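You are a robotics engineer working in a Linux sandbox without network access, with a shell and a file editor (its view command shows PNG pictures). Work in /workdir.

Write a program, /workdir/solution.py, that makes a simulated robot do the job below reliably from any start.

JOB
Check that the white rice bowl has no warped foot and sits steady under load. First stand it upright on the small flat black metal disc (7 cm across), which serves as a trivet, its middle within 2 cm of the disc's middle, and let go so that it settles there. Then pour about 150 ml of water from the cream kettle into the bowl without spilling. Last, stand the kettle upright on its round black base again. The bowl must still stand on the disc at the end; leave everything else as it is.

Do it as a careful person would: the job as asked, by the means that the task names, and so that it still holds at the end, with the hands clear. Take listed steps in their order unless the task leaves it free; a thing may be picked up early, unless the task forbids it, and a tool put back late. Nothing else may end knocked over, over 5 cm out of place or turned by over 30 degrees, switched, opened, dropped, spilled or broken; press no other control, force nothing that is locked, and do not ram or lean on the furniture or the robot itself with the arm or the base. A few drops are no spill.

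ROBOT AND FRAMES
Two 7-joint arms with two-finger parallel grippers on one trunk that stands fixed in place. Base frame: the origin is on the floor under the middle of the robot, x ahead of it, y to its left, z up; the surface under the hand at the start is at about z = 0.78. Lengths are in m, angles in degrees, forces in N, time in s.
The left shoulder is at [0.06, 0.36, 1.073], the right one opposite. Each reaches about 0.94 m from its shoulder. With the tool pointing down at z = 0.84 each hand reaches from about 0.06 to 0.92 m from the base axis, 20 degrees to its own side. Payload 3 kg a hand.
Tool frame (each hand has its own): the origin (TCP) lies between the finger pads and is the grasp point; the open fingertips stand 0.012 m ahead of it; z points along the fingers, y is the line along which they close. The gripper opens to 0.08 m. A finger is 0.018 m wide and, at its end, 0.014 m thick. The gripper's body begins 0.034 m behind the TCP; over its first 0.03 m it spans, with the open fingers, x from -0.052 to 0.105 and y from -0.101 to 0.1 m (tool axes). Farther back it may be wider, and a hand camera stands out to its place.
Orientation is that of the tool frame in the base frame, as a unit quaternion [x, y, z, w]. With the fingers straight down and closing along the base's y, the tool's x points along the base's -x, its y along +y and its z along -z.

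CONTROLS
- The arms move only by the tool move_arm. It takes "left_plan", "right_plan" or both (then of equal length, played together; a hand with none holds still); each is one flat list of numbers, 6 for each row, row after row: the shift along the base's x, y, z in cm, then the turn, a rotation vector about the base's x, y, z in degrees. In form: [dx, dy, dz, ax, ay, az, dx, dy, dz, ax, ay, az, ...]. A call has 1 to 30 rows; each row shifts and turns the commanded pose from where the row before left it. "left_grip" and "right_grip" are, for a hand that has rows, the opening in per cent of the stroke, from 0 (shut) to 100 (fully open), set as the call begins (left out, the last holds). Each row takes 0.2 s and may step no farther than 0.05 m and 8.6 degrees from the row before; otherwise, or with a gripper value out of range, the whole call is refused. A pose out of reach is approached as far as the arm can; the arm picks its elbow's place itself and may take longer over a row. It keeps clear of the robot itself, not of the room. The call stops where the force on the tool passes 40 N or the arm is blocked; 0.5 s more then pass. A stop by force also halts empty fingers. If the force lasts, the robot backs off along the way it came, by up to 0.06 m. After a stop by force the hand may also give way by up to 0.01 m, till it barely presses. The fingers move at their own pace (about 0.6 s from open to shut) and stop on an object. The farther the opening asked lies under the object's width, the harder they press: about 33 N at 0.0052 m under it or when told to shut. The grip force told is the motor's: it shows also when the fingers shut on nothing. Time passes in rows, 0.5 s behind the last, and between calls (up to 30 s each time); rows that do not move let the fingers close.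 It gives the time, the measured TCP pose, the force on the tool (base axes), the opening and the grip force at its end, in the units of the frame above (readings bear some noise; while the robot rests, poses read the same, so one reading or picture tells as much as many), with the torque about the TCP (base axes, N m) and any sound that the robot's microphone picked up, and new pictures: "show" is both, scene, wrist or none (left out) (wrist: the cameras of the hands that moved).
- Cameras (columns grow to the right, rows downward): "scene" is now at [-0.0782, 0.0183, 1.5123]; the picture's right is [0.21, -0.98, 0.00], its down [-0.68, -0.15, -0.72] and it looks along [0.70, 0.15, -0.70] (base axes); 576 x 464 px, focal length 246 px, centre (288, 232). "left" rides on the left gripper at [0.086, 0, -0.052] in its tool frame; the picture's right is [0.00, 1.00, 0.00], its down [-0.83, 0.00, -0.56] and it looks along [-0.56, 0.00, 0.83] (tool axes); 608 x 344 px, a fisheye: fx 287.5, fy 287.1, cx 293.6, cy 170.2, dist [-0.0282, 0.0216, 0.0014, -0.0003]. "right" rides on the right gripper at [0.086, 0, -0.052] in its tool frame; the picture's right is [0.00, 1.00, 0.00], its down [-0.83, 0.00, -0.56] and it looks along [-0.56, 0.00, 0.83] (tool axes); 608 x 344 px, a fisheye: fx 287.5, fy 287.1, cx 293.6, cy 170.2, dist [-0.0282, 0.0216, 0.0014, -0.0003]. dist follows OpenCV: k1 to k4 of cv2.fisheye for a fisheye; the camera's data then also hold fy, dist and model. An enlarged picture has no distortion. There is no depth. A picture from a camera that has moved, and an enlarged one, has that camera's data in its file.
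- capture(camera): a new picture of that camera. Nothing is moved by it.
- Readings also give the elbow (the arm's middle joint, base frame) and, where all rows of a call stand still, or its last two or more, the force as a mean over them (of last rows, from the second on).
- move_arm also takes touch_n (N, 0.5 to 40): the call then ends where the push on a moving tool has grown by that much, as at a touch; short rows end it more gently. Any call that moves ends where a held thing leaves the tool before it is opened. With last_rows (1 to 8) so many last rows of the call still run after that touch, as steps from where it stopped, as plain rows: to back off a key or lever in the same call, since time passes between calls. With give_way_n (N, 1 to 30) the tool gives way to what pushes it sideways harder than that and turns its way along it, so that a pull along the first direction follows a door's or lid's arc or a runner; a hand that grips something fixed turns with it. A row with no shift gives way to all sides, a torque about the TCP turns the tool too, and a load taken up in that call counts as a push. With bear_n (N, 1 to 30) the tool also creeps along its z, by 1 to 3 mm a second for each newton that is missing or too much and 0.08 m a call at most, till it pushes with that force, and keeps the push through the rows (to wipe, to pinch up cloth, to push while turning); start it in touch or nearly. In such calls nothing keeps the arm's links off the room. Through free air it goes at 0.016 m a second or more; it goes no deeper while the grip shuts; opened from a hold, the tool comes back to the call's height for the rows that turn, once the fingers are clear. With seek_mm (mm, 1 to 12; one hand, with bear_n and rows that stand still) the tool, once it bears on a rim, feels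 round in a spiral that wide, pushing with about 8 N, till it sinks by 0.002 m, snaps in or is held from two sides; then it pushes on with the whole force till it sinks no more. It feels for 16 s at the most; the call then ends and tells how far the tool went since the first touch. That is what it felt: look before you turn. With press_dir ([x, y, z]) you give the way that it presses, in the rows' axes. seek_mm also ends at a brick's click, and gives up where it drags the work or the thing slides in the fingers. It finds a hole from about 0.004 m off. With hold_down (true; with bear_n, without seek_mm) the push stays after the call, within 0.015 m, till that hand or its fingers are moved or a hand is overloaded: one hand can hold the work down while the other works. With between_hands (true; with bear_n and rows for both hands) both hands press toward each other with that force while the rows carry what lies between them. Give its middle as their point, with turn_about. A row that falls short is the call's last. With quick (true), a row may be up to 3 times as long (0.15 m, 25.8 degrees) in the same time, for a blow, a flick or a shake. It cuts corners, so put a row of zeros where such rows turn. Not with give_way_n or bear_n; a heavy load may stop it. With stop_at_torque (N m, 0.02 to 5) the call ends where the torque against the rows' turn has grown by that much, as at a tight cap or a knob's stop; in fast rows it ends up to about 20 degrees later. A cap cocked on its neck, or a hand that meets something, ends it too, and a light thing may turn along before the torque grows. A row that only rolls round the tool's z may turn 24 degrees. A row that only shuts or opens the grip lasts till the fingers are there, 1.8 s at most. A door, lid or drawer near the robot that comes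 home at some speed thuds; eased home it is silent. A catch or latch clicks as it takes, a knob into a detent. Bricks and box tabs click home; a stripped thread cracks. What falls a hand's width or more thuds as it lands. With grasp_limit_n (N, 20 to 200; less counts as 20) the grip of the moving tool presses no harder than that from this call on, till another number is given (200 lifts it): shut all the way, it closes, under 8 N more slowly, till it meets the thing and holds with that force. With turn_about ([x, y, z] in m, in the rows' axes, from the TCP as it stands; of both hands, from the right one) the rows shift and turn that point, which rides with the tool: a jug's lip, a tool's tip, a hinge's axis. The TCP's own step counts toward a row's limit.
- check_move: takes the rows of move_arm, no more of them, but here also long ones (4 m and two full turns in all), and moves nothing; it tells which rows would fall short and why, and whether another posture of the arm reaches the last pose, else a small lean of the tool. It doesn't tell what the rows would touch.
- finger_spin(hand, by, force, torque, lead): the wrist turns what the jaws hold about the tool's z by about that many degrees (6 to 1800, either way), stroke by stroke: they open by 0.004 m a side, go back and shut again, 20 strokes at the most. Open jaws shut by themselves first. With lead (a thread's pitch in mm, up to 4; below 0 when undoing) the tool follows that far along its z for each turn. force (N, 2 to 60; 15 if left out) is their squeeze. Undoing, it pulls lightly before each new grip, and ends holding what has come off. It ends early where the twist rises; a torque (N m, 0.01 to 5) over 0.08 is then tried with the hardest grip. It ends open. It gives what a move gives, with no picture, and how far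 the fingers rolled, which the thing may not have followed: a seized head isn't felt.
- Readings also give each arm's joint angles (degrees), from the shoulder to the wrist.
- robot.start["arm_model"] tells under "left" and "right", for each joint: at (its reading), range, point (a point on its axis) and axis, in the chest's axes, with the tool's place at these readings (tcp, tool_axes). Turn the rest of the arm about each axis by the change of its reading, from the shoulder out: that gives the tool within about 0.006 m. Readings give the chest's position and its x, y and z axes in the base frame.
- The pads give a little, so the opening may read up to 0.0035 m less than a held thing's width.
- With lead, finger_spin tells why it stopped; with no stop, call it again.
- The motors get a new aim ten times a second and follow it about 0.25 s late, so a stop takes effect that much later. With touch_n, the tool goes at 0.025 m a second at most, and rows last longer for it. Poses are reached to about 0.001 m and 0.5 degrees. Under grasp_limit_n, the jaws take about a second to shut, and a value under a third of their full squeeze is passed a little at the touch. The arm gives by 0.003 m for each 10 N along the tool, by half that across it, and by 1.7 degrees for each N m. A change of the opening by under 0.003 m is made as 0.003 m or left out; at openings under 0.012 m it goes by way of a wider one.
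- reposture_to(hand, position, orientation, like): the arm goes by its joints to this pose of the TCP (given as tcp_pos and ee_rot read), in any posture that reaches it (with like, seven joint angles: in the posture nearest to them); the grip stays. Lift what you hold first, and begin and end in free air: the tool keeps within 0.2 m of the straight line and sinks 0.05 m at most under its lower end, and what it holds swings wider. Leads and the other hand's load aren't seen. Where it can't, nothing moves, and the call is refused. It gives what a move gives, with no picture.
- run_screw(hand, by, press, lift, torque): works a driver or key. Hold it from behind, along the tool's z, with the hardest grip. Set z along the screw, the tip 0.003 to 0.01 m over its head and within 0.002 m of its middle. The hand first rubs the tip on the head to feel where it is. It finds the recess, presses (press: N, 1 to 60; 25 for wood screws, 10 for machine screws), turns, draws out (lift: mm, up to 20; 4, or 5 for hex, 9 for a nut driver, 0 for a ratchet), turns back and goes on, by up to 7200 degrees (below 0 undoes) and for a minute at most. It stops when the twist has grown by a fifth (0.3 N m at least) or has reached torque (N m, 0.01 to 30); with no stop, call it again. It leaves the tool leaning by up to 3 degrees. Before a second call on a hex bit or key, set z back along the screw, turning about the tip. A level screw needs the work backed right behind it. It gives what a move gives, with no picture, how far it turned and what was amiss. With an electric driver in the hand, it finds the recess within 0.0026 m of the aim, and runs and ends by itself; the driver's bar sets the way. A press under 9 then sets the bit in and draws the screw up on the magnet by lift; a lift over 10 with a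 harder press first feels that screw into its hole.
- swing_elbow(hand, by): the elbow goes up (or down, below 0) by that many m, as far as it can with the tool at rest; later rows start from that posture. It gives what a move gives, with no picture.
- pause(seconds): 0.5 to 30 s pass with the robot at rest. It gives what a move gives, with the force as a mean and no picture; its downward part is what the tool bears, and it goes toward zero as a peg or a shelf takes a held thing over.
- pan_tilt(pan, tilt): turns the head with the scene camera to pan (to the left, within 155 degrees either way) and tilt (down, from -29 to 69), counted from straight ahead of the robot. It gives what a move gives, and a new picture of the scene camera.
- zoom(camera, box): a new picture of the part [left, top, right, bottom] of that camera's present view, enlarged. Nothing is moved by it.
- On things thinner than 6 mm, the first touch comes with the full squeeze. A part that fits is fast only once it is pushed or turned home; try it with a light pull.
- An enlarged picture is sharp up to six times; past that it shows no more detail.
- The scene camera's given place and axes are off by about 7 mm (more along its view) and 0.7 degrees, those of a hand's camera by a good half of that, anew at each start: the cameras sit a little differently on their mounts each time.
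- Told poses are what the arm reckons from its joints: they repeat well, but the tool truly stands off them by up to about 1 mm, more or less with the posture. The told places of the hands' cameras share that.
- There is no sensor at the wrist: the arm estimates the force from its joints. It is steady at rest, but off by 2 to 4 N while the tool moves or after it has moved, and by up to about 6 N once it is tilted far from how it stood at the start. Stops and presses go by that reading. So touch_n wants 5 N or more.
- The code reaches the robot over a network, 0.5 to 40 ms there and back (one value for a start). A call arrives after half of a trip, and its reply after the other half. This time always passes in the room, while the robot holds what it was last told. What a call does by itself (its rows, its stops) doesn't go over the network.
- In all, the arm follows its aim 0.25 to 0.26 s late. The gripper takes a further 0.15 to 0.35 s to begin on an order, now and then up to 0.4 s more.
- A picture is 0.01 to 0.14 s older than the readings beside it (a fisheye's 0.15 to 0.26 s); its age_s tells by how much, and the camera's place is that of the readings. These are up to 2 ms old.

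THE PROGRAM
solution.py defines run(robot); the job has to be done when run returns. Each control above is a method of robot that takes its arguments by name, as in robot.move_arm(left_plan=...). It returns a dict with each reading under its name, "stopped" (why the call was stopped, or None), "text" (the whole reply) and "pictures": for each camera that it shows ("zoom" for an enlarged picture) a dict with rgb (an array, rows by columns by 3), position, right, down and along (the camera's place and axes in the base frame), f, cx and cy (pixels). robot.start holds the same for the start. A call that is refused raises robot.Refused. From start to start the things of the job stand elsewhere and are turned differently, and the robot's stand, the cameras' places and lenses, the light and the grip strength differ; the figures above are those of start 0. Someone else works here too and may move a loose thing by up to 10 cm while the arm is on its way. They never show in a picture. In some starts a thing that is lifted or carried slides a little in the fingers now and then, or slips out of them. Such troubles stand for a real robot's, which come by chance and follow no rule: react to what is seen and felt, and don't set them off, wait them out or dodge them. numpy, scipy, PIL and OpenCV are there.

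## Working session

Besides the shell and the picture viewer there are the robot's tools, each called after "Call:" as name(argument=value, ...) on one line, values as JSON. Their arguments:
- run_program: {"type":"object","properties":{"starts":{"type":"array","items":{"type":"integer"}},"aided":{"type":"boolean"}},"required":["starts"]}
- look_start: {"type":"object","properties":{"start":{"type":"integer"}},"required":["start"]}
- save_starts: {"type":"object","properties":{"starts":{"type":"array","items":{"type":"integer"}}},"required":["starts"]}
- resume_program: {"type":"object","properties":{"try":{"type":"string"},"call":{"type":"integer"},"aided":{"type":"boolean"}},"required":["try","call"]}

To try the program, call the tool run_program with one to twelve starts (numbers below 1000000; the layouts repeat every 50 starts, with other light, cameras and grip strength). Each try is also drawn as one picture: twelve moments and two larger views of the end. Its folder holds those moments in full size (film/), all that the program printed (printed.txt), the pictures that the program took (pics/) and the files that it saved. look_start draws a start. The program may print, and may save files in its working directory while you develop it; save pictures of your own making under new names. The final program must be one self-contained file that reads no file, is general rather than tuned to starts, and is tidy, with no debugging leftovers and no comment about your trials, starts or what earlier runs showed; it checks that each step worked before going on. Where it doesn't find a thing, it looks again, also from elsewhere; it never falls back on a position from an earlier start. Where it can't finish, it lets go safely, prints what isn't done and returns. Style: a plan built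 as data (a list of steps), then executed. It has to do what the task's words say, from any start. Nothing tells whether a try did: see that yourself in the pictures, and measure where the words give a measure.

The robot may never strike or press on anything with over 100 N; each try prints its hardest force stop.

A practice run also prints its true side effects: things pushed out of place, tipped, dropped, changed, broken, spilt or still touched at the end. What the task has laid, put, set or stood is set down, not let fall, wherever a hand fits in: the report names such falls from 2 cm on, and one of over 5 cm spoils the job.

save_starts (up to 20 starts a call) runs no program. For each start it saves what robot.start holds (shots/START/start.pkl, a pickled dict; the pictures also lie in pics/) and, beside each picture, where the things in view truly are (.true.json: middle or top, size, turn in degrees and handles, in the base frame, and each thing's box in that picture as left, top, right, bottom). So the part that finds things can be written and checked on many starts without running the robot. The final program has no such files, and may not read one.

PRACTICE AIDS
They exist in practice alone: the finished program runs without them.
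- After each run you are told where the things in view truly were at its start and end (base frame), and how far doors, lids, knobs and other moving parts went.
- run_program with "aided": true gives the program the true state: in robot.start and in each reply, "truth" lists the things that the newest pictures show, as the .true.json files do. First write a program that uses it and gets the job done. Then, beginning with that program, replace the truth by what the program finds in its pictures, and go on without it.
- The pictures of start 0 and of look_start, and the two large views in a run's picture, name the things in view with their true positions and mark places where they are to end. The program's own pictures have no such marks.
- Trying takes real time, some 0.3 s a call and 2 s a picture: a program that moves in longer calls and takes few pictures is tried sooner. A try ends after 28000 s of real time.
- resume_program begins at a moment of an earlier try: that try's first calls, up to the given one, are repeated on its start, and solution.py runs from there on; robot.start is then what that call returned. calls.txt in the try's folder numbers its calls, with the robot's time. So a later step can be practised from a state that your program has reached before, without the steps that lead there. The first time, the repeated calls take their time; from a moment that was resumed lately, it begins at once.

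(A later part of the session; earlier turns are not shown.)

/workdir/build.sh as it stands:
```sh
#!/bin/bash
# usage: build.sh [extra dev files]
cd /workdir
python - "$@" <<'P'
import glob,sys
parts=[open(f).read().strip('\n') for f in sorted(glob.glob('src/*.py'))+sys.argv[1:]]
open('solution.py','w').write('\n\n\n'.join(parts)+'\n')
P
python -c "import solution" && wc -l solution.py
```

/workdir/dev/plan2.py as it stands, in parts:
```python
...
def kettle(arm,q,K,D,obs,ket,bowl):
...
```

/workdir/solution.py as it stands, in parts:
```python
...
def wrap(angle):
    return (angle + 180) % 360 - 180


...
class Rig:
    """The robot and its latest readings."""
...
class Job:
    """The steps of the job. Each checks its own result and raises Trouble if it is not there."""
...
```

Call:
run_program(starts=[426,413,444,445,403,421,400,408,417,430,436,449])

```text
start 426: the program ran to its end; ended at 350 s after 239 calls; force stops 0; side effects: none; picture: runs/062_start426/film.png
truly, at the start (base frame, m): rice bowl middle [0.617, 0.167, 0.812], turned 89.0 degrees; burner cap middle [0.379, 0.462, 0.788], turned -54.0 degrees; kettle middle [0.79, -0.117, 0.894], turned -90.0 degrees; kettle lid middle [0.791, -0.089, 0.995], turned to -0.0 degrees (shut 0.0, open 82.0); kettle switch middle [0.693, -0.141, 0.818], turned to -0.0 degrees (shut 0.0, open 14.0); microwave power dial middle [0.59, 0.547, 0.974], turned to 180.0 degrees (shut 0.0, open 180.0); sponge middle [0.53, -0.3, 0.795]; kettle base middle [0.79, -0.086, 0.791], turned -90.0 degrees; microwave timer dial middle [0.59, 0.547, 0.877], turned to -0.0 degrees (shut 0.0, open 300.0); mug middle [0.713, 0.398, 0.828], turned -80.0 degrees
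truly, at the end (base frame, m): rice bowl middle [0.376, 0.459, 0.828], turned 101.0 degrees; burner cap middle [0.379, 0.462, 0.788], turned -54.0 degrees; kettle middle [0.761, -0.089, 0.894], turned -176.0 degrees; urn lid middle [0.691, -0.56, 1.187], turned -90.0 degrees; urn tap lever middle [0.535, -0.56, 0.953], turned to 0.0 degrees (shut 0.0, open 60.0); microwave power dial middle [0.59, 0.547, 0.974], turned to 180.0 degrees (shut 0.0, open 180.0)
truly, parts that move: kettle lid turns from 0 (shut) to 82 (open) degrees: -0 at the start, -0 to 2.3 on the way, -0 at the end; kettle switch turns from 0 (shut) to 14 (open) degrees: -0 at the start, -0 to -0 on the way, 0 at the end; microwave power dial turns from 0 (shut) to 180 (open) degrees: 180 at the start, 180 to 180 on the way, 180 at the end; microwave timer dial turns from 0 (shut) to 300 (open) degrees: -0 at the start, -0 to -0 on the way, -0 at the end; urn tap lever turns from 0 (shut) to 60 (open) degrees: 0 at the start, 0 to 0 on the way, 0 at the end; lunch box lid turns from 0 (shut) to 105 (open) degrees: -0 at the start, -0 to -0 on the way, -0 at the end; tea table left drawer slides from 0 (shut) to 320 (open) mm: -0 at the start, -0 to -0 on the way, -0 at the end; microwave door turns from 0 (shut) to 100 (open) degrees: 0 at the start, 0 to 0 on the way, 0 at the end
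Could not pick up the bowl: the bowl is not where it should be.
Done: the bowl stands on the disc with about 145 ml, the kettle on its base.

start 413: the program ran to its end; ended at 313 s after 162 calls; force stops 0; side effects: none; picture: runs/062_start413/film.png
truly, at the start (base frame, m): rice bowl middle [0.654, -0.075, 0.812], turned -124.0 degrees; burner cap middle [0.537, 0.219, 0.788], turned 61.0 degrees; kettle middle [0.84, -0.325, 0.894], turned -90.0 degrees; urn tap lever middle [0.585, -0.56, 0.953], turned to 0.0 degrees (shut 0.0, open 60.0); mug middle [0.763, 0.19, 0.828], turned -80.0 degrees; sponge middle [0.58, -0.3, 0.795]; urn heat dial middle [0.632, -0.5, 0.831], turned to 180.0 degrees (shut 180.0, open 0.0); kettle lid middle [0.841, -0.297, 0.995], turned to -0.0 degrees (shut 0.0, open 82.0); microwave power dial middle [0.64, 0.547, 0.974], turned to 180.0 degrees (shut 0.0, open 180.0); mug middle [0.899, 0.189, 0.828], turned -92.0 degrees; kettle switch middle [0.743, -0.349, 0.818], turned to -0.0 degrees (shut 0.0, open 14.0); mug middle [0.896, 0.065, 0.828], turned -103.0 degrees; urn middle [0.715, -0.56, 0.975], turned -90.0 degrees; tea towel middle [0.421, -0.603, 0.781], its own corners [[0.341, -0.45, 0.782], [0.339, -0.746, 0.781], [0.492, -0.753, 0.781], [0.494, -0.457, 0.782]], 100% lying open; microwave timer dial middle [0.64, 0.547, 0.877], turned to -0.0 degrees (shut 0.0, open 300.0)
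truly, at the end (base frame, m): rice bowl middle [0.545, 0.218, 0.828], turned -103.0 degrees; burner cap middle [0.537, 0.219, 0.788], turned 61.0 degrees; kettle middle [0.821, -0.269, 0.894], turned 131.0 degrees; urn tap lever middle [0.585, -0.56, 0.953], turned to 0.0 degrees (shut 0.0, open 60.0); urn lid middle [0.741, -0.56, 1.187], turned -90.0 degrees; microwave power dial middle [0.64, 0.547, 0.974], turned to 180.0 degrees (shut 0.0, open 180.0)
truly, parts that move: urn tap lever turns from 0 (shut) to 60 (open) degrees: 0 at the start, 0 to 0 on the way, 0 at the end; urn heat dial turns from 180 (shut) to 0 (open) degrees: 180 at the start, 180 to 180 on the way, 180 at the end; kettle lid turns from 0 (shut) to 82 (open) degrees: -0 at the start, -0 to 2.6 on the way, -0 at the end; microwave power dial turns from 0 (shut) to 180 (open) degrees: 180 at the start, 180 to 180 on the way, 180 at the end; kettle switch turns from 0 (shut) to 14 (open) degrees: -0 at the start, -0 to -0 on the way, 0 at the end; microwave timer dial turns from 0 (shut) to 300 (open) degrees: -0 at the start, -0 to -0 on the way, -0 at the end; lunch box lid turns from 0 (shut) to 105 (open) degrees: -0 at the start, -0 to -0 on the way, -0 at the end; microwave door turns from 0 (shut) to 100 (open) degrees: 0 at the start, 0 to 0 on the way, 0 at the end
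Done: the bowl stands on the disc with about 139 ml, the kettle on its base.

start 444: the program ran to its end; ended at 337 s after 190 calls; force stops 0; side effects: none; picture: runs/062_start444/film.png
truly, at the start (base frame, m): rice bowl middle [0.589, 0.119, 0.812], turned 112.0 degrees; burner cap middle [0.35, 0.24, 0.788], turned 51.0 degrees; kettle middle [0.79, -0.052, 0.894], turned -90.0 degrees; kettle lid middle [0.791, -0.024, 0.995], turned to -0.0 degrees (shut 0.0, open 82.0); microwave power dial middle [0.59, 0.597, 0.974], turned to 180.0 degrees (shut 0.0, open 180.0); kettle switch middle [0.693, -0.076, 0.818], turned to -0.0 degrees (shut 0.0, open 14.0); microwave timer dial middle [0.59, 0.597, 0.877], turned to -0.0 degrees (shut 0.0, open 300.0); mug middle [0.713, 0.463, 0.828], turned -80.0 degrees; sponge middle [0.53, -0.25, 0.795]; urn lid middle [0.691, -0.51, 1.187], turned -90.0 degrees; kettle base middle [0.79, -0.021, 0.791], turned -90.0 degrees; urn tap lever middle [0.535, -0.51, 0.953], turned to 0.0 degrees (shut 0.0, open 60.0); mug middle [0.846, 0.338, 0.828], turned -103.0 degrees; urn heat dial middle [0.582, -0.45, 0.831], turned to 180.0 degrees (shut 180.0, open 0.0)
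truly, at the end (base frame, m): rice bowl middle [0.358, 0.241, 0.828], turned 134.0 degrees; burner cap middle [0.35, 0.24, 0.788], turned 51.0 degrees; kettle middle [0.771, 0.0, 0.894], turned 134.0 degrees; urn lid middle [0.691, -0.51, 1.187], turned -90.0 degrees; urn tap lever middle [0.535, -0.51, 0.953], turned to 0.0 degrees (shut 0.0, open 60.0); microwave power dial middle [0.59, 0.597, 0.974], turned to 180.0 degrees (shut 0.0, open 180.0)
truly, parts that move: kettle lid turns from 0 (shut) to 82 (open) degrees: -0 at the start, -0 to 2.5 on the way, -0 at the end; microwave power dial turns from 0 (shut) to 180 (open) degrees: 180 at the start, 180 to 180 on the way, 180 at the end; kettle switch turns from 0 (shut) to 14 (open) degrees: -0 at the start, -0 to -0 on the way, 0 at the end; microwave timer dial turns from 0 (shut) to 300 (open) degrees: -0 at the start, -0 to -0 on the way, -0 at the end; urn tap lever turns from 0 (shut) to 60 (open) degrees: 0 at the start, 0 to 0 on the way, 0 at the end; urn heat dial turns from 180 (shut) to 0 (open) degrees: 180 at the start, 180 to 180 on the way, 180 at the end; lunch box lid turns from 0 (shut) to 105 (open) degrees: -0 at the start, -0 to -0 on the way, -0 at the end; microwave door turns from 0 (shut) to 100 (open) degrees: 0 at the start, 0 to 0 on the way, 0 at the end
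Done: the bowl stands on the disc with about 147 ml, the kettle on its base.

start 445: the program ran to its end; ended at 302 s after 176 calls; force stops 0; side effects: none; picture: runs/062_start445/film.png
truly, at the start (base frame, m): rice bowl middle [0.545, 0.036, 0.812], turned -126.0 degrees; burner cap middle [0.344, 0.268, 0.788], turned -35.0 degrees; kettle middle [0.79, -0.305, 0.894], turned -90.0 degrees; kettle lid middle [0.791, -0.277, 0.995], turned to -0.0 degrees (shut 0.0, open 82.0); urn lid middle [0.691, -0.56, 1.187], turned -90.0 degrees; kettle switch middle [0.693, -0.329, 0.818], turned to -0.0 degrees (shut 0.0, open 14.0); urn tap lever middle [0.535, -0.56, 0.953], turned to 0.0 degrees (shut 0.0, open 60.0); sponge middle [0.53, -0.3, 0.795]; urn heat dial middle [0.582, -0.5, 0.831], turned to 180.0 degrees (shut 180.0, open 0.0); kettle base middle [0.79, -0.274, 0.791], turned -90.0 degrees; mug middle [0.713, 0.21, 0.828], turned -80.0 degrees; urn middle [0.665, -0.56, 0.975], turned -90.0 degrees; microwave power dial middle [0.59, 0.547, 0.974], turned to 180.0 degrees (shut 0.0, open 180.0)
truly, at the end (base frame, m): rice bowl middle [0.347, 0.268, 0.828], turned -136.0 degrees; burner cap middle [0.344, 0.268, 0.788], turned -35.0 degrees; kettle middle [0.771, -0.248, 0.894], turned 127.0 degrees; urn lid middle [0.691, -0.56, 1.187], turned -90.0 degrees; urn tap lever middle [0.535, -0.56, 0.953], turned to 0.0 degrees (shut 0.0, open 60.0); microwave power dial middle [0.59, 0.547, 0.974], turned to 180.0 degrees (shut 0.0, open 180.0)
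truly, parts that move: kettle lid turns from 0 (shut) to 82 (open) degrees: -0 at the start, -0 to 2.4 on the way, -0 at the end; kettle switch turns from 0 (shut) to 14 (open) degrees: -0 at the start, -0 to -0 on the way, 0 at the end; urn tap lever turns from 0 (shut) to 60 (open) degrees: 0 at the start, 0 to 0 on the way, 0 at the end; urn heat dial turns from 180 (shut) to 0 (open) degrees: 180 at the start, 180 to 180 on the way, 180 at the end; microwave power dial turns from 0 (shut) to 180 (open) degrees: 180 at the start, 180 to 180 on the way, 180 at the end; microwave timer dial turns from 0 (shut) to 300 (open) degrees: -0 at the start, -0 to -0 on the way, -0 at the end; lunch box lid turns from 0 (shut) to 105 (open) degrees: -0 at the start, -0 to -0 on the way, -0 at the end
Done: the bowl stands on the disc with about 153 ml, the kettle on its base.

start 403: the program ran to its end; ended at 651 s after 344 calls; force stops 0; side effects: none; picture: runs/062_start403/film.png
truly, at the start (base frame, m): rice bowl middle [0.621, 0.127, 0.812], turned 157.0 degrees; burner cap middle [0.481, 0.113, 0.788], turned -179.0 degrees; kettle middle [0.79, -0.097, 0.894], turned -90.0 degrees; kettle lid middle [0.791, -0.069, 0.995], turned to -0.0 degrees (shut 0.0, open 82.0); microwave power dial middle [0.59, 0.547, 0.974], turned to 180.0 degrees (shut 0.0, open 180.0); urn lid middle [0.691, -0.56, 1.187], turned -90.0 degrees; sponge middle [0.53, -0.3, 0.795]; urn tap lever middle [0.535, -0.56, 0.953], turned to 0.0 degrees (shut 0.0, open 60.0); kettle switch middle [0.693, -0.121, 0.818], turned to -0.0 degrees (shut 0.0, open 14.0); microwave timer dial middle [0.59, 0.547, 0.877], turned to -0.0 degrees (shut 0.0, open 300.0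); urn heat dial middle [0.582, -0.5, 0.831], turned to 180.0 degrees (shut 180.0, open 0.0)
truly, at the end (base frame, m): rice bowl middle [0.489, 0.11, 0.828], turned 145.0 degrees; burner cap middle [0.481, 0.113, 0.788], turned -179.0 degrees; kettle middle [0.793, -0.066, 0.894], turned -161.0 degrees; urn lid middle [0.691, -0.56, 1.187], turned -90.0 degrees; urn tap lever middle [0.535, -0.56, 0.953], turned to 0.0 degrees (shut 0.0, open 60.0); microwave power dial middle [0.59, 0.547, 0.974], turned to 180.0 degrees (shut 0.0, open 180.0)
truly, parts that move: kettle lid turns from 0 (shut) to 82 (open) degrees: -0 at the start, -0 to 3.7 on the way, -0 at the end; microwave power dial turns from 0 (shut) to 180 (open) degrees: 180 at the start, 180 to 180 on the way, 180 at the end; urn tap lever turns from 0 (shut) to 60 (open) degrees: 0 at the start, 0 to 0 on the way, 0 at the end; kettle switch turns from 0 (shut) to 14 (open) degrees: -0 at the start, -0 to -0 on the way, 0 at the end; microwave timer dial turns from 0 (shut) to 300 (open) degrees: -0 at the start, -0 to -0 on the way, -0 at the end; urn heat dial turns from 180 (shut) to 0 (open) degrees: 180 at the start, 180 to 180 on the way, 180 at the end
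Could not pick up the bowl: the bowl is not where it should be.
Done: the bowl stands on the disc with about 159 ml, the kettle on its base.

start 421: the program ran to its end; ended at 349 s after 257 calls; force stops 0; side effects: none; picture: runs/062_start421/film.png
truly, at the start (base frame, m): rice bowl middle [0.638, -0.031, 0.812], turned -56.0 degrees; burner cap middle [0.419, -0.148, 0.788], turned -13.0 degrees; kettle middle [0.79, -0.299, 0.894], turned -90.0 degrees; urn tap lever middle [0.535, -0.56, 0.953], turned to 0.0 degrees (shut 0.0, open 60.0); sponge middle [0.53, -0.3, 0.795]; kettle lid middle [0.791, -0.271, 0.995], turned to -0.0 degrees (shut 0.0, open 82.0); urn heat dial middle [0.582, -0.5, 0.831], turned to 180.0 degrees (shut 180.0, open 0.0); kettle switch middle [0.693, -0.323, 0.818], turned to -0.0 degrees (shut 0.0, open 14.0); urn middle [0.665, -0.56, 0.975], turned -90.0 degrees; mug middle [0.713, 0.216, 0.828], turned -80.0 degrees; kettle base middle [0.79, -0.268, 0.791], turned -90.0 degrees; tea towel middle [0.371, -0.603, 0.781], its own corners [[0.291, -0.45, 0.782], [0.289, -0.746, 0.781], [0.442, -0.753, 0.781], [0.444, -0.457, 0.782]], 100% lying open
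truly, at the end (base frame, m): rice bowl middle [0.426, -0.156, 0.828], turned -87.0 degrees; burner cap middle [0.419, -0.148, 0.788], turned -13.0 degrees; kettle middle [0.773, -0.243, 0.894], turned 124.0 degrees; urn lid middle [0.691, -0.56, 1.187], turned -90.0 degrees; urn tap lever middle [0.535, -0.56, 0.953], turned to 0.0 degrees (shut 0.0, open 60.0); microwave power dial middle [0.59, 0.547, 0.974], turned to 180.0 degrees (shut 0.0, open 180.0)
truly, parts that move: urn tap lever turns from 0 (shut) to 60 (open) degrees: 0 at the start, 0 to 0 on the way, 0 at the end; kettle lid turns from 0 (shut) to 82 (open) degrees: -0 at the start, -0 to 3 on the way, -0 at the end; urn heat dial turns from 180 (shut) to 0 (open) degrees: 180 at the start, 180 to 180 on the way, 180 at the end; kettle switch turns from 0 (shut) to 14 (open) degrees: -0 at the start, -0 to -0 on the way, 0 at the end; microwave power dial turns from 0 (shut) to 180 (open) degrees: 180 at the start, 180 to 180 on the way, 180 at the end; tea table right drawer slides from 0 (shut) to 320 (open) mm: 0 at the start, 0 to 0 on the way, 0 at the end
Done: the bowl stands on the disc with about 165 ml, the kettle on its base.

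start 400: the program ran to its end; ended at 311 s after 188 calls; force stops 0; side effects: none; picture: runs/062_start400/film.png
truly, at the start (base frame, m): rice bowl middle [0.587, 0.112, 0.812], turned 122.0 degrees; burner cap middle [0.376, 0.333, 0.788], turned -163.0 degrees; kettle middle [0.79, -0.129, 0.894], turned -90.0 degrees; microwave power dial middle [0.59, 0.547, 0.974], turned to 180.0 degrees (shut 0.0, open 180.0); kettle lid middle [0.791, -0.101, 0.995], turned to -0.0 degrees (shut 0.0, open 82.0); sponge middle [0.53, -0.3, 0.795]; kettle switch middle [0.693, -0.153, 0.818], turned to -0.0 degrees (shut 0.0, open 14.0); microwave timer dial middle [0.59, 0.547, 0.877], turned to -0.0 degrees (shut 0.0, open 300.0); urn tap lever middle [0.535, -0.56, 0.953], turned to 0.0 degrees (shut 0.0, open 60.0); mug middle [0.713, 0.386, 0.828], turned -80.0 degrees; urn heat dial middle [0.582, -0.5, 0.831], turned to 180.0 degrees (shut 180.0, open 0.0)
truly, at the end (base frame, m): rice bowl middle [0.383, 0.336, 0.828], turned 116.0 degrees; burner cap middle [0.376, 0.333, 0.788], turned -163.0 degrees; kettle middle [0.759, -0.098, 0.894], turned 178.0 degrees; urn lid middle [0.691, -0.56, 1.187], turned -90.0 degrees; urn tap lever middle [0.535, -0.56, 0.953], turned to 0.0 degrees (shut 0.0, open 60.0); microwave power dial middle [0.59, 0.547, 0.974], turned to 180.0 degrees (shut 0.0, open 180.0)
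truly, parts that move: microwave power dial turns from 0 (shut) to 180 (open) degrees: 180 at the start, 180 to 180 on the way, 180 at the end; kettle lid turns from 0 (shut) to 82 (open) degrees: -0 at the start, -0 to 2.1 on the way, -0 at the end; kettle switch turns from 0 (shut) to 14 (open) degrees: -0 at the start, -0 to -0 on the way, 0 at the end; microwave timer dial turns from 0 (shut) to 300 (open) degrees: -0 at the start, -0 to -0 on the way, -0 at the end; urn tap lever turns from 0 (shut) to 60 (open) degrees: 0 at the start, 0 to 0 on the way, 0 at the end; urn heat dial turns from 180 (shut) to 0 (open) degrees: 180 at the start, 180 to 180 on the way, 180 at the end; lunch box lid turns from 0 (shut) to 105 (open) degrees: -0 at the start, -0 to -0 on the way, -0 at the end; tea table left drawer slides from 0 (shut) to 320 (open) mm: -0 at the start, -0 to -0 on the way, -0 at the end
Could not pick up the bowl: the bowl is not where it should be.
Done: the bowl stands on the disc with about 157 ml, the kettle on its base.

start 408: the program ran to its end; ended at 309 s after 183 calls; force stops 0; side effects: none; picture: runs/062_start408/film.png
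truly, at the start (base frame, m): rice bowl middle [0.652, 0.328, 0.812], turned -163.0 degrees; burner cap middle [0.403, 0.279, 0.788], turned 114.0 degrees; kettle middle [0.88, -0.223, 0.894], turned -90.0 degrees; microwave power dial middle [0.59, 0.497, 0.974], turned to 180.0 degrees (shut 0.0, open 180.0); microwave timer dial middle [0.59, 0.497, 0.877], turned to -0.0 degrees (shut 0.0, open 300.0); sponge middle [0.53, -0.35, 0.795]; kettle lid middle [0.881, -0.195, 0.995], turned to -0.0 degrees (shut 0.0, open 82.0); lunch box lid middle [0.427, 0.67, 0.847], turned to -0.0 degrees (shut 0.0, open 105.0); microwave door middle [0.618, 0.726, 0.921], turned to 0.0 degrees (shut 0.0, open 100.0); mug middle [0.803, 0.292, 0.828], turned -80.0 degrees; kettle switch middle [0.783, -0.247, 0.818], turned to -0.0 degrees (shut 0.0, open 14.0); lunch box middle [0.43, 0.67, 0.801], turned -85.0 degrees
truly, at the end (base frame, m): rice bowl middle [0.403, 0.276, 0.828], turned -137.0 degrees; burner cap middle [0.403, 0.279, 0.788], turned 114.0 degrees; kettle middle [0.852, -0.185, 0.894], turned 163.0 degrees; urn lid middle [0.691, -0.61, 1.187], turned -90.0 degrees; urn tap lever middle [0.535, -0.61, 0.953], turned to 0.0 degrees (shut 0.0, open 60.0); microwave power dial middle [0.59, 0.497, 0.974], turned to 180.0 degrees (shut 0.0, open 180.0)
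truly, parts that move: microwave power dial turns from 0 (shut) to 180 (open) degrees: 180 at the start, 180 to 180 on the way, 180 at the end; microwave timer dial turns from 0 (shut) to 300 (open) degrees: -0 at the start, -0 to -0 on the way, -0 at the end; kettle lid turns from 0 (shut) to 82 (open) degrees: -0 at the start, -0 to 3 on the way, -0 at the end; lunch box lid turns from 0 (shut) to 105 (open) degrees: -0 at the start, -0 to -0 on the way, -0 at the end; microwave door turns from 0 (shut) to 100 (open) degrees: 0 at the start, 0 to 0 on the way, 0 at the end; kettle switch turns from 0 (shut) to 14 (open) degrees: -0 at the start, -0 to -0 on the way, 0 at the end; urn tap lever turns from 0 (shut) to 60 (open) degrees: 0 at the start, 0 to 0 on the way, 0 at the end; tea table left drawer slides from 0 (shut) to 320 (open) mm: -0 at the start, -0 to -0 on the way, -0 at the end
Could not pick up the bowl: the bowl is not where it should be.
Done: the bowl stands on the disc with about 139 ml, the kettle on its base.

start 417: the program ran to its end; ended at 292 s after 182 calls; force stops 0; side effects: none; picture: runs/062_start417/film.png
truly, at the start (base frame, m): rice bowl middle [0.572, 0.234, 0.812], turned 171.0 degrees; burner cap middle [0.41, 0.186, 0.788], turned 63.0 degrees; kettle middle [0.79, -0.223, 0.894], turned -90.0 degrees; mug middle [0.713, 0.292, 0.828], turned -80.0 degrees; kettle lid middle [0.791, -0.195, 0.995], turned to -0.0 degrees (shut 0.0, open 82.0); microwave power dial middle [0.59, 0.547, 0.974], turned to 180.0 degrees (shut 0.0, open 180.0); sponge middle [0.53, -0.3, 0.795]; microwave timer dial middle [0.59, 0.547, 0.877], turned to -0.0 degrees (shut 0.0, open 300.0); kettle switch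 middle [0.693, -0.247, 0.818], turned to -0.0 degrees (shut 0.0, open 14.0); urn lid middle [0.691, -0.56, 1.187], turned -90.0 degrees; mug middle [0.846, 0.167, 0.828], turned -103.0 degrees; urn tap lever middle [0.535, -0.56, 0.953], turned to 0.0 degrees (shut 0.0, open 60.0); mug middle [0.849, 0.291, 0.828], turned -92.0 degrees; mug middle [0.851, 0.041, 0.828], turned -86.0 degrees
truly, at the end (base frame, m): rice bowl middle [0.413, 0.183, 0.828], turned -167.0 degrees; burner cap middle [0.41, 0.186, 0.788], turned 63.0 degrees; kettle middle [0.771, -0.167, 0.894], turned 128.0 degrees; urn lid middle [0.691, -0.56, 1.187], turned -90.0 degrees; urn tap lever middle [0.535, -0.56, 0.953], turned to 0.0 degrees (shut 0.0, open 60.0); microwave power dial middle [0.59, 0.547, 0.974], turned to 180.0 degrees (shut 0.0, open 180.0)
truly, parts that move: kettle lid turns from 0 (shut) to 82 (open) degrees: -0 at the start, -0 to 2.3 on the way, -0 at the end; microwave power dial turns from 0 (shut) to 180 (open) degrees: 180 at the start, 180 to 180 on the way, 180 at the end; microwave timer dial turns from 0 (shut) to 300 (open) degrees: -0 at the start, -0 to -0 on the way, -0 at the end; kettle switch turns from 0 (shut) to 14 (open) degrees: -0 at the start, -0 to -0 on the way, 0 at the end; urn tap lever turns from 0 (shut) to 60 (open) degrees: 0 at the start, 0 to 0 on the way, 0 at the end; urn heat dial turns from 180 (shut) to 0 (open) degrees: 180 at the start, 180 to 180 on the way, 180 at the end
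Done: the bowl stands on the disc with about 146 ml, the kettle on its base.

start 430: the program ran to its end; ended at 295 s after 163 calls; force stops 0; side effects: none; picture: runs/062_start430/film.png
truly, at the start (base frame, m): rice bowl middle [0.636, 0.19, 0.812], turned 66.0 degrees; burner cap middle [0.412, 0.055, 0.788], turned -90.0 degrees; kettle middle [0.84, -0.123, 0.894], turned -90.0 degrees; kettle lid middle [0.841, -0.095, 0.995], turned to -0.0 degrees (shut 0.0, open 82.0); sponge middle [0.53, -0.25, 0.795]; kettle switch middle [0.743, -0.147, 0.818], turned to -0.0 degrees (shut 0.0, open 14.0); urn lid middle [0.691, -0.51, 1.187], turned -90.0 degrees; urn tap lever middle [0.535, -0.51, 0.953], turned to 0.0 degrees (shut 0.0, open 60.0); urn heat dial middle [0.582, -0.45, 0.831], turned to 180.0 degrees (shut 180.0, open 0.0); microwave power dial middle [0.59, 0.597, 0.974], turned to 180.0 degrees (shut 0.0, open 180.0); kettle base middle [0.84, -0.092, 0.791], turned -90.0 degrees; urn middle [0.665, -0.51, 0.975], turned -90.0 degrees
truly, at the end (base frame, m): rice bowl middle [0.415, 0.05, 0.828], turned 53.0 degrees; burner cap middle [0.412, 0.055, 0.788], turned -90.0 degrees; kettle middle [0.825, -0.071, 0.894], turned 126.0 degrees; urn lid middle [0.691, -0.51, 1.187], turned -90.0 degrees; urn tap lever middle [0.535, -0.51, 0.953], turned to 0.0 degrees (shut 0.0, open 60.0); microwave power dial middle [0.59, 0.597, 0.974], turned to 180.0 degrees (shut 0.0, open 180.0)
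truly, parts that move: kettle lid turns from 0 (shut) to 82 (open) degrees: -0 at the start, -0 to 2.4 on the way, -0 at the end; kettle switch turns from 0 (shut) to 14 (open) degrees: -0 at the start, -0 to -0 on the way, 0 at the end; urn tap lever turns from 0 (shut) to 60 (open) degrees: 0 at the start, 0 to 0 on the way, 0 at the end; urn heat dial turns from 180 (shut) to 0 (open) degrees: 180 at the start, 180 to 180 on the way, 180 at the end; microwave power dial turns from 0 (shut) to 180 (open) degrees: 180 at the start, 180 to 180 on the way, 180 at the end; microwave timer dial turns from 0 (shut) to 300 (open) degrees: -0 at the start, -0 to -0 on the way, -0 at the end
Done: the bowl stands on the disc with about 148 ml, the kettle on its base.

start 436: the program ran to its end; ended at 332 s after 232 calls; force stops 0; side effects: none; picture: runs/062_start436/film.png
truly, at the start (base frame, m): rice bowl middle [0.664, 0.062, 0.812], turned 89.0 degrees; burner cap middle [0.475, 0.294, 0.788], turned -73.0 degrees; kettle middle [0.79, -0.235, 0.894], turned -90.0 degrees; kettle lid middle [0.791, -0.207, 0.995], turned to -0.0 degrees (shut 0.0, open 82.0); kettle switch middle [0.693, -0.259, 0.818], turned to -0.0 degrees (shut 0.0, open 14.0); sponge middle [0.53, -0.3, 0.795]; urn lid middle [0.691, -0.56, 1.187], turned -90.0 degrees; urn tap lever middle [0.535, -0.56, 0.953], turned to 0.0 degrees (shut 0.0, open 60.0); microwave power dial middle [0.59, 0.547, 0.974], turned to 180.0 degrees (shut 0.0, open 180.0); mug middle [0.713, 0.28, 0.828], turned -80.0 degrees; urn heat dial middle [0.582, -0.5, 0.831], turned to 180.0 degrees (shut 180.0, open 0.0); kettle base middle [0.79, -0.204, 0.791], turned -90.0 degrees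; urn middle [0.665, -0.56, 0.975], turned -90.0 degrees; microwave timer dial middle [0.59, 0.547, 0.877], turned to -0.0 degrees (shut 0.0, open 300.0); mug middle [0.849, 0.279, 0.828], turned -92.0 degrees; mug middle [0.846, 0.155, 0.828], turned -103.0 degrees
truly, at the end (base frame, m): rice bowl middle [0.477, 0.293, 0.828], turned 117.0 degrees; burner cap middle [0.475, 0.294, 0.788], turned -73.0 degrees; kettle middle [0.761, -0.197, 0.894], turned 161.0 degrees; urn lid middle [0.691, -0.56, 1.187], turned -90.0 degrees; urn tap lever middle [0.535, -0.56, 0.953], turned to 0.0 degrees (shut 0.0, open 60.0); microwave power dial middle [0.59, 0.547, 0.974], turned to 180.0 degrees (shut 0.0, open 180.0)
truly, parts that move: kettle lid turns from 0 (shut) to 82 (open) degrees: -0 at the start, -0 to 2.1 on the way, -0 at the end; kettle switch turns from 0 (shut) to 14 (open) degrees: -0 at the start, -0 to -0 on the way, 0 at the end; urn tap lever turns from 0 (shut) to 60 (open) degrees: 0 at the start, 0 to 0 on the way, 0 at the end; microwave power dial turns from 0 (shut) to 180 (open) degrees: 180 at the start, 180 to 180 on the way, 180 at the end; urn heat dial turns from 180 (shut) to 0 (open) degrees: 180 at the start, 180 to 180 on the way, 180 at the end; microwave timer dial turns from 0 (shut) to 300 (open) degrees: -0 at the start, -0 to -0 on the way, -0 at the end
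Done: the bowl stands on the disc with about 149 ml, the kettle on its base.

start 449: the program ran to its end; ended at 302 s after 190 calls; force stops 0; side effects: none; picture: runs/062_start449/film.png
truly, at the start (base frame, m): rice bowl middle [0.682, 0.271, 0.812], turned -171.0 degrees; burner cap middle [0.394, 0.157, 0.788], turned 154.0 degrees; kettle middle [0.84, -0.081, 0.894], turned -90.0 degrees; sponge middle [0.58, -0.25, 0.795]; kettle lid middle [0.841, -0.053, 0.995], turned to -0.0 degrees (shut 0.0, open 82.0); kettle switch middle [0.743, -0.105, 0.818], turned to -0.0 degrees (shut 0.0, open 14.0); urn tap lever middle [0.585, -0.51, 0.953], turned to 0.0 degrees (shut 0.0, open 60.0); urn heat dial middle [0.632, -0.45, 0.831], turned to 180.0 degrees (shut 180.0, open 0.0); microwave power dial middle [0.64, 0.597, 0.974], turned to 180.0 degrees (shut 0.0, open 180.0); kettle base middle [0.84, -0.05, 0.791], turned -90.0 degrees; urn middle [0.715, -0.51, 0.975], turned -90.0 degrees; microwave timer dial middle [0.64, 0.597, 0.877], turned to -0.0 degrees (shut 0.0, open 300.0)
truly, at the end (base frame, m): rice bowl middle [0.398, 0.161, 0.828], turned -144.0 degrees; burner cap middle [0.394, 0.157, 0.788], turned 154.0 degrees; kettle middle [0.822, -0.028, 0.894], turned 129.0 degrees; urn tap lever middle [0.585, -0.51, 0.953], turned to 0.0 degrees (shut 0.0, open 60.0); urn lid middle [0.741, -0.51, 1.187], turned -90.0 degrees; microwave power dial middle [0.64, 0.597, 0.974], turned to 180.0 degrees (shut 0.0, open 180.0)
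truly, parts that move: kettle lid turns from 0 (shut) to 82 (open) degrees: -0 at the start, -0 to 2.5 on the way, -0 at the end; kettle switch turns from 0 (shut) to 14 (open) degrees: -0 at the start, -0 to -0 on the way, 0 at the end; urn tap lever turns from 0 (shut) to 60 (open) degrees: 0 at the start, 0 to 0 on the way, 0 at the end; urn heat dial turns from 180 (shut) to 0 (open) degrees: 180 at the start, 180 to 180 on the way, 180 at the end; microwave power dial turns from 0 (shut) to 180 (open) degrees: 180 at the start, 180 to 180 on the way, 180 at the end; microwave timer dial turns from 0 (shut) to 300 (open) degrees: -0 at the start, -0 to -0 on the way, -0 at the end
Done: the bowl stands on the disc with about 149 ml, the kettle on its base.
```

View /workdir/runs/062_start403/film.png

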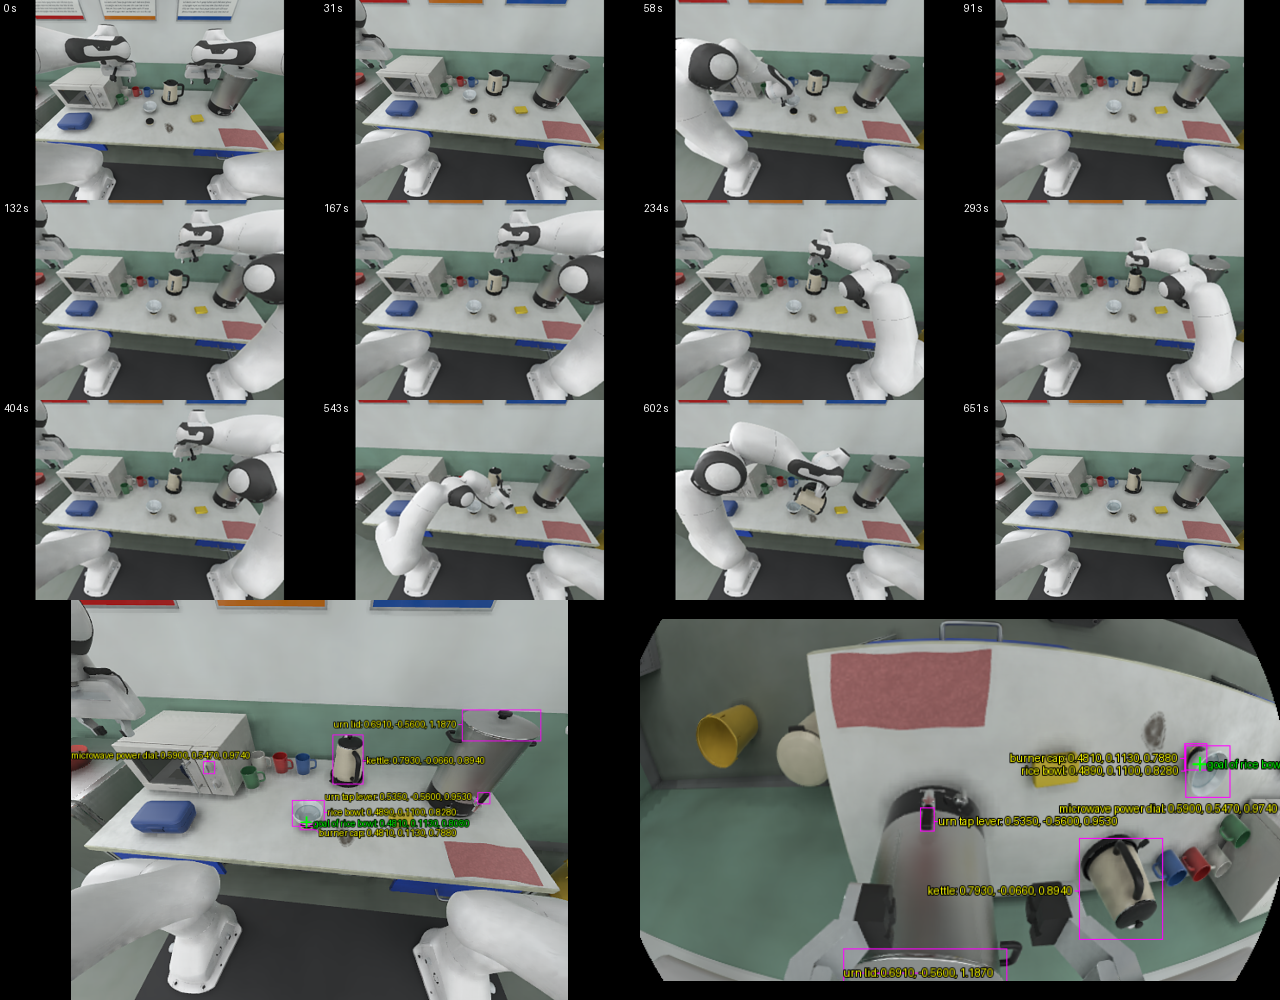

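```bash
cd /workdir; cut -c1-150 runs/062_start403/calls.txt | awk 'NR>50' | awk '{print $1,$2,$3,$4,$5,$6}' | head -40; ls runs/062_start403/film
```

```text
51 77.1 s pan_tilt  
52 77.2 s zoom  
53 77.5 s zoom  
54 84.8 s check_move  
55 91.2 s check_move  
56 92.1 s check_move  
57 93.0 s check_move  
58 97.2 s move_arm  
59 98.1 s move_arm  
60 100.0 s move_arm  
61 100.9 s move_arm  
62 103.6 s move_arm  
63 106.3 s move_arm  
64 109.2 s move_arm  
65 111.9 s move_arm  
66 114.0 s move_arm  
67 115.0 s move_arm  
68 117.1 s move_arm  
69 118.0 s move_arm  
70 120.7 s move_arm  
71 123.4 s move_arm  
72 126.3 s move_arm  
73 129.4 s move_arm  
74 131.5 s move_arm  
75 132.4 s move_arm  
76 134.4 s move_arm  
77 135.3 s move_arm  
78 138.0 s move_arm  
79 140.7 s move_arm  
80 143.8 s move_arm  
81 146.5 s move_arm  
82 148.6 s move_arm  
83 149.5 s move_arm  
84 151.6 s move_arm  
85 152.5 s move_arm  
86 155.2 s move_arm  
87 158.0 s move_arm  
88 160.9 s move_arm  
89 163.6 s move_arm  
90 165.7 s move_arm  
00_0s.png
01_31s.png
02_58s.png
03_91s.png
04_132s.png
05_167s.png
06_234s.png
07_293s.png
08_404s.png
09_543s.png
10_602s.png
11_651s.png
```

```bash
cd /workdir; export OMP_NUM_THREADS=1; cat dev/kt.py; cat dev/shim.py; ls dev; sed -n 85,158p src/a_geometry.py
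```

```text
exec(open('/workdir/dev/v0.py').read())
import os
for pat in sys.argv[1:]:
  for d in sorted(glob.glob(f'/workdir/runs/{pat}*')):
    G=log(os.path.basename(d)); print(os.path.basename(d),[(n[2][0],[n[3][0],n[3][-1]]) for n in G['notes'] if len(n)==4 and n[1][0]=='k'])
    K=[e for e in G['log'] if e['tag']=='kettle' and ('turn_kettle' in e['line'] and np.count_nonzero(e['spans'])==3 or e['line'].endswith('look_at_kettle') and 'turn_kettle' not in e['line'])]
    p0=K[0]['result'][0]
    print('  ',p0[:2],' '.join('%s%d(%d,%d)'%(e['line'][0],bearing(e['result'][1][:,0]),*(1000*(e['result'][0]-p0))[:2]) for e in K))
    print('   base',[(1000*(e['result'][0]-p0))[:2].round().tolist() for e in G['log'] if e['tag']=='base' and e['pic'].get('model')=='fisheye'])
# ---- development shim: logs pictures, fits and truth
import pickle, sys, time
class Spy:
    def __init__(s, robot): s.r=robot; s.n=0; s.start=robot.start; s.Refused=robot.Refused; s.T={}; s.last=robot.start; s.log=[]; s.job=None; s.free={'rice bowl':1,'kettle':1}; s.note(robot.start)
    def note(s, rep):
        if 'left_tcp_pos' in rep: s.last=rep
        if s.job and s.job.load: s.free[{'bowl':'rice bowl','kettle':'kettle'}[s.job.load]]=0
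        for t in rep.get('truth') or []:
            if 'centre' not in t or t['name']=='mug': continue
            n=t['name']; old=s.T.get(n)
            if old and n in ('rice bowl','burner cap','kettle base','sponge') and s.free.get(n,1) and np.linalg.norm(np.subtract(t['centre'],old['centre']))>0.006:
                print('MOVED',n,old['centre'],t['centre'],'call',s.n,'t',s.last['t'],np.round([np.linalg.norm(np.subtract(s.last[h+'_tcp_pos'],t['centre'])) for h in HANDS],2))
            if n=='rice bowl' and s.job and s.job.load!='bowl': s.free[n]=1
            s.T[n]=t
    def __getattr__(s, name):
        def call(**k):
            rep=getattr(s.r,name)(**k); s.n+=1
            s.note(rep)
            if rep.get('sound'): print('SOUND',s.n,rep['sound'])
            if rep.get('stopped') and 'as was asked' not in rep['stopped']: print('STOP',s.n,rep['stopped'])
            if name=='move_arm' and 'out of reach' in rep['text']: print('SHORT',s.n,[l[:200] for l in rep['text'].split('\n') if 'out of reach' in l],[rep[h+'_joint angles'] for h in HANDS if h+'_plan' in k])
            if k.get('touch_n')==12: print('seat',rep['stopped'] and 'touch',[rep[h+'_ft_force'][2] for h in HANDS if h+'_plan' in k],end='; ')
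            return rep
        return call
def record(tag,pic,**k):
    if not hasattr(pic,'rec'): pic.rec=dict(pic.data); pic.rec['rgb']=np.asarray(pic.data['rgb'])
    f=sys._getframe(2); names=[]
    while f: names.append(f.f_code.co_name); f=f.f_back
    line='/'.join(n for n in names[::-1] if hasattr(Job,n))
    SPY.log.append(dict(tag=tag,line=line,pic=pic.rec,eye=pic.eye,axes=pic.axes,T=dict(SPY.T),call=SPY.n,rd={k:v for k,v in SPY.last.items() if k not in('pictures','truth','text','arm_model')},**k))
_fit=fit
def fit(picture,model,pose,spans,*a):
    r=_fit(picture,model,pose,spans,*a)
    if model is not pads_model: record(model.__name__[:-6],picture,result=r,guess=pose(*np.zeros(len(spans))),spans=list(spans))
    return r
_water=water_in
def water_in(picture,bowl):
    v=None
    try: v=_water(picture,bowl); return v
    finally: record('water',picture,result=v,guess=bowl)
_best=best_way
def best_way(rig,scene,route,*a,**k):
    r=_best(rig,scene,route,*a,**k); NOTES.append((SPY.n,route.__name__,r.hand,np.round([v for n,v in vars(r).items() if n!='hand'],2).tolist())); return r
NOTES=[]
_init=Job.__init__
def _new(self,robot): _init(self,robot); SPY.job=self
Job.__init__=_new
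def _timed(name,step):
    def f(job):
        NOTES.append((SPY.n,step.__name__,SPY.last['t']))
        if step.__name__==globals().get('STOP_AT'): raise SystemExit
        return step(job)
    return f
PLAN=[(n,_timed(n,s),w) for n,s,w in PLAN]
_run=run
def run(robot):
    global SPY
    SPY=Spy(robot)
    try: _run(SPY)
    except SystemExit: pass
    finally:
        pickle.dump(dict(log=SPY.log,notes=NOTES,T=SPY.T,start={k:v for k,v in robot.start.items()}),open('log.pkl','wb')); print('end t',SPY.last['t'],'calls',SPY.n)
__pycache__
an.py
bf.py
cam.py
cb.py
e1.py
e2.py
e3.py
e4.py
e5.py
e6.py
e7.py
e8.py
e9.py
ed.py
h1.py
hb.py
hb2.py
hb3.py
hk.py
k1.py
k2.py
kf.py
kin.py
kp.py
ks.py
kt.py
layouts.py
lib.py
logs.py
mkx.py
mont.py
plan1.py
plan2.py
plan3.py
plan4.py
plan5.py
plan6.py
plan7.py
plan8.py
plan9.py
proto.py
rep.py
s2.py
s3.py
shape.py
shim.py
summ.py
sv.py
tw.py
unused.py
v0.py
v1.py
v2.py
w0.py
w1.py
w2.py
x1.py
x10.py
x11.py
x12.py
x13.py
x14.py
x15.py
x16.py
x17.py
x2.py
x3.py
x4.py
x5.py
x6.py
x7.py
x8.py
x9.py
    return np.hypot(a[0] - b[0], a[1] - b[1])


def unlike(a, b):
    """The distance between two poses, with a radian counted as 0.1 m."""
    return np.linalg.norm(a[0] - b[0]) + 0.1 * Rotation.from_matrix(a[1] @ b[1].T).magnitude()


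def tilt(R):
    return np.degrees(np.arccos(np.minimum(R[..., 2, 2], 1)))


def dip_of(R):
    return np.degrees(np.arctan2(-R[2, 2], R[2, 0]))


def unit(v):
    return v / np.linalg.norm(v, axis=-1, keepdims=True)


def swing(a, b):
    """The least rotation that takes the direction a to the direction b, if they are near."""
    return Rotation.from_rotvec(np.cross(unit(a), unit(b))).as_matrix()


def vectors(*parts):
    return np.stack(np.broadcast_arrays(*parts), -1)


def ring(radius, z, count):
    return radius * heading(np.arange(count) * 360 / count) + z * UP


def home_pose(hand):
    """High up at the arm's own side, out of the head's view of the counter."""
    return np.array([0.32, 0.52 * SIDE[hand], 1.28]), tool_axes(0, 90, 180)


def pinch_pose(foot, yaw, roll):
    """Fingers astride the wall of a bowl, on the side opposite yaw."""
    return foot + PINCH_HEIGHT * UP - PINCH_RADIUS * heading(yaw), tool_axes(yaw, PINCH_DIP, roll)


def knob_pose(foot, spout, yaw, dip):
    """Fingers round the lid's knob of a kettle whose spout points that way."""
    return foot + KNOB_HEIGHT * UP + KNOB_OUT * heading(spout), tool_axes(yaw, dip, 180)


def hook_pose(foot, spout):
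    """Level fingers that shut round the handle, with its bar caught behind the pads."""
    return foot + HOOK_HEIGHT * UP - HOOK_OUT * heading(spout), tool_axes(spout, 0)


def hooked_kettle(lean, slide=0.0, swivel=0.0, roll=0.0):
    """The pose of the hooked kettle in the tool frame."""
    R = tool_axes(0, -lean, roll).swapaxes(-1, -2) @ spin(2, swivel)
    return BAR_IN_HAND - R @ BAR - R[..., 2] * np.asarray(slide)[..., None], R


def slide_of(hang):
    """How far the hooked kettle has slid down along its handle."""
    return (BAR_IN_HAND - hang[0] - hang[1] @ BAR) @ hang[1][:, 2]


def usual_hang(dip):
    """The hooked kettle swings back in the hand in two stages as the hand tips forward."""
    return hooked_kettle(np.interp(dip, [57, 71, 81, 94], [WEDGED, -4, -4, -17]))


def pour_pose(bowl, yaw, dip, hang):
    """The lip a little short of the bowl's middle, as low as the kettle's foot allows."""
    R = tool_axes(yaw, dip)
    z = TABLE + np.interp(tilt(R @ hang[1]), [45, 55, 70, 78], [0.2, 0.16, 0.132, 0.12])
    return vectors(bowl[0], bowl[1], z) - 0.026 * heading(yaw) - R @ (hang[0] + hang[1] @ LIP), R
```

```bash
cd /workdir; export OMP_NUM_THREADS=1; cp solution.py /tmp/solution_v6.py; cp solution.py solution_v6.txt; cat > dev/x18.py <<'E'
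STOP_AT='plan_again'
ATTEMPTS=2
_st=Job.stroke
def stroke(self,way):
    s0,k0=self.scene.spout,self.scene.kettle.copy()
    _st(self,way)
    b=SPY.T.get('kettle base')
    print('stroke',way.hand,'yaw %.0f dip %.0f by %.0f'%(way.yaw,way.dip,way.by),'got %.0f'%wrap(self.scene.spout-s0),'spout %.0f'%self.scene.spout,'shift',((self.scene.kettle-k0)[:2]*1000).round(1),'base',b and (b['centre'],b['yaw']),GR[-1])
Job.stroke=stroke
GR=[]
_g=Rig.grip
def grip(self,hand,percent,**o):
    r=_g(self,hand,percent,**o)
    if percent==0: GR.append((r,self.readings[hand+'_gripper_force'],self.readings[hand+'_ft_force']))
    return r
Rig.grip=grip
E
./build.sh dev/x18.py dev/shim.py
```

```text
1436 solution.py
```

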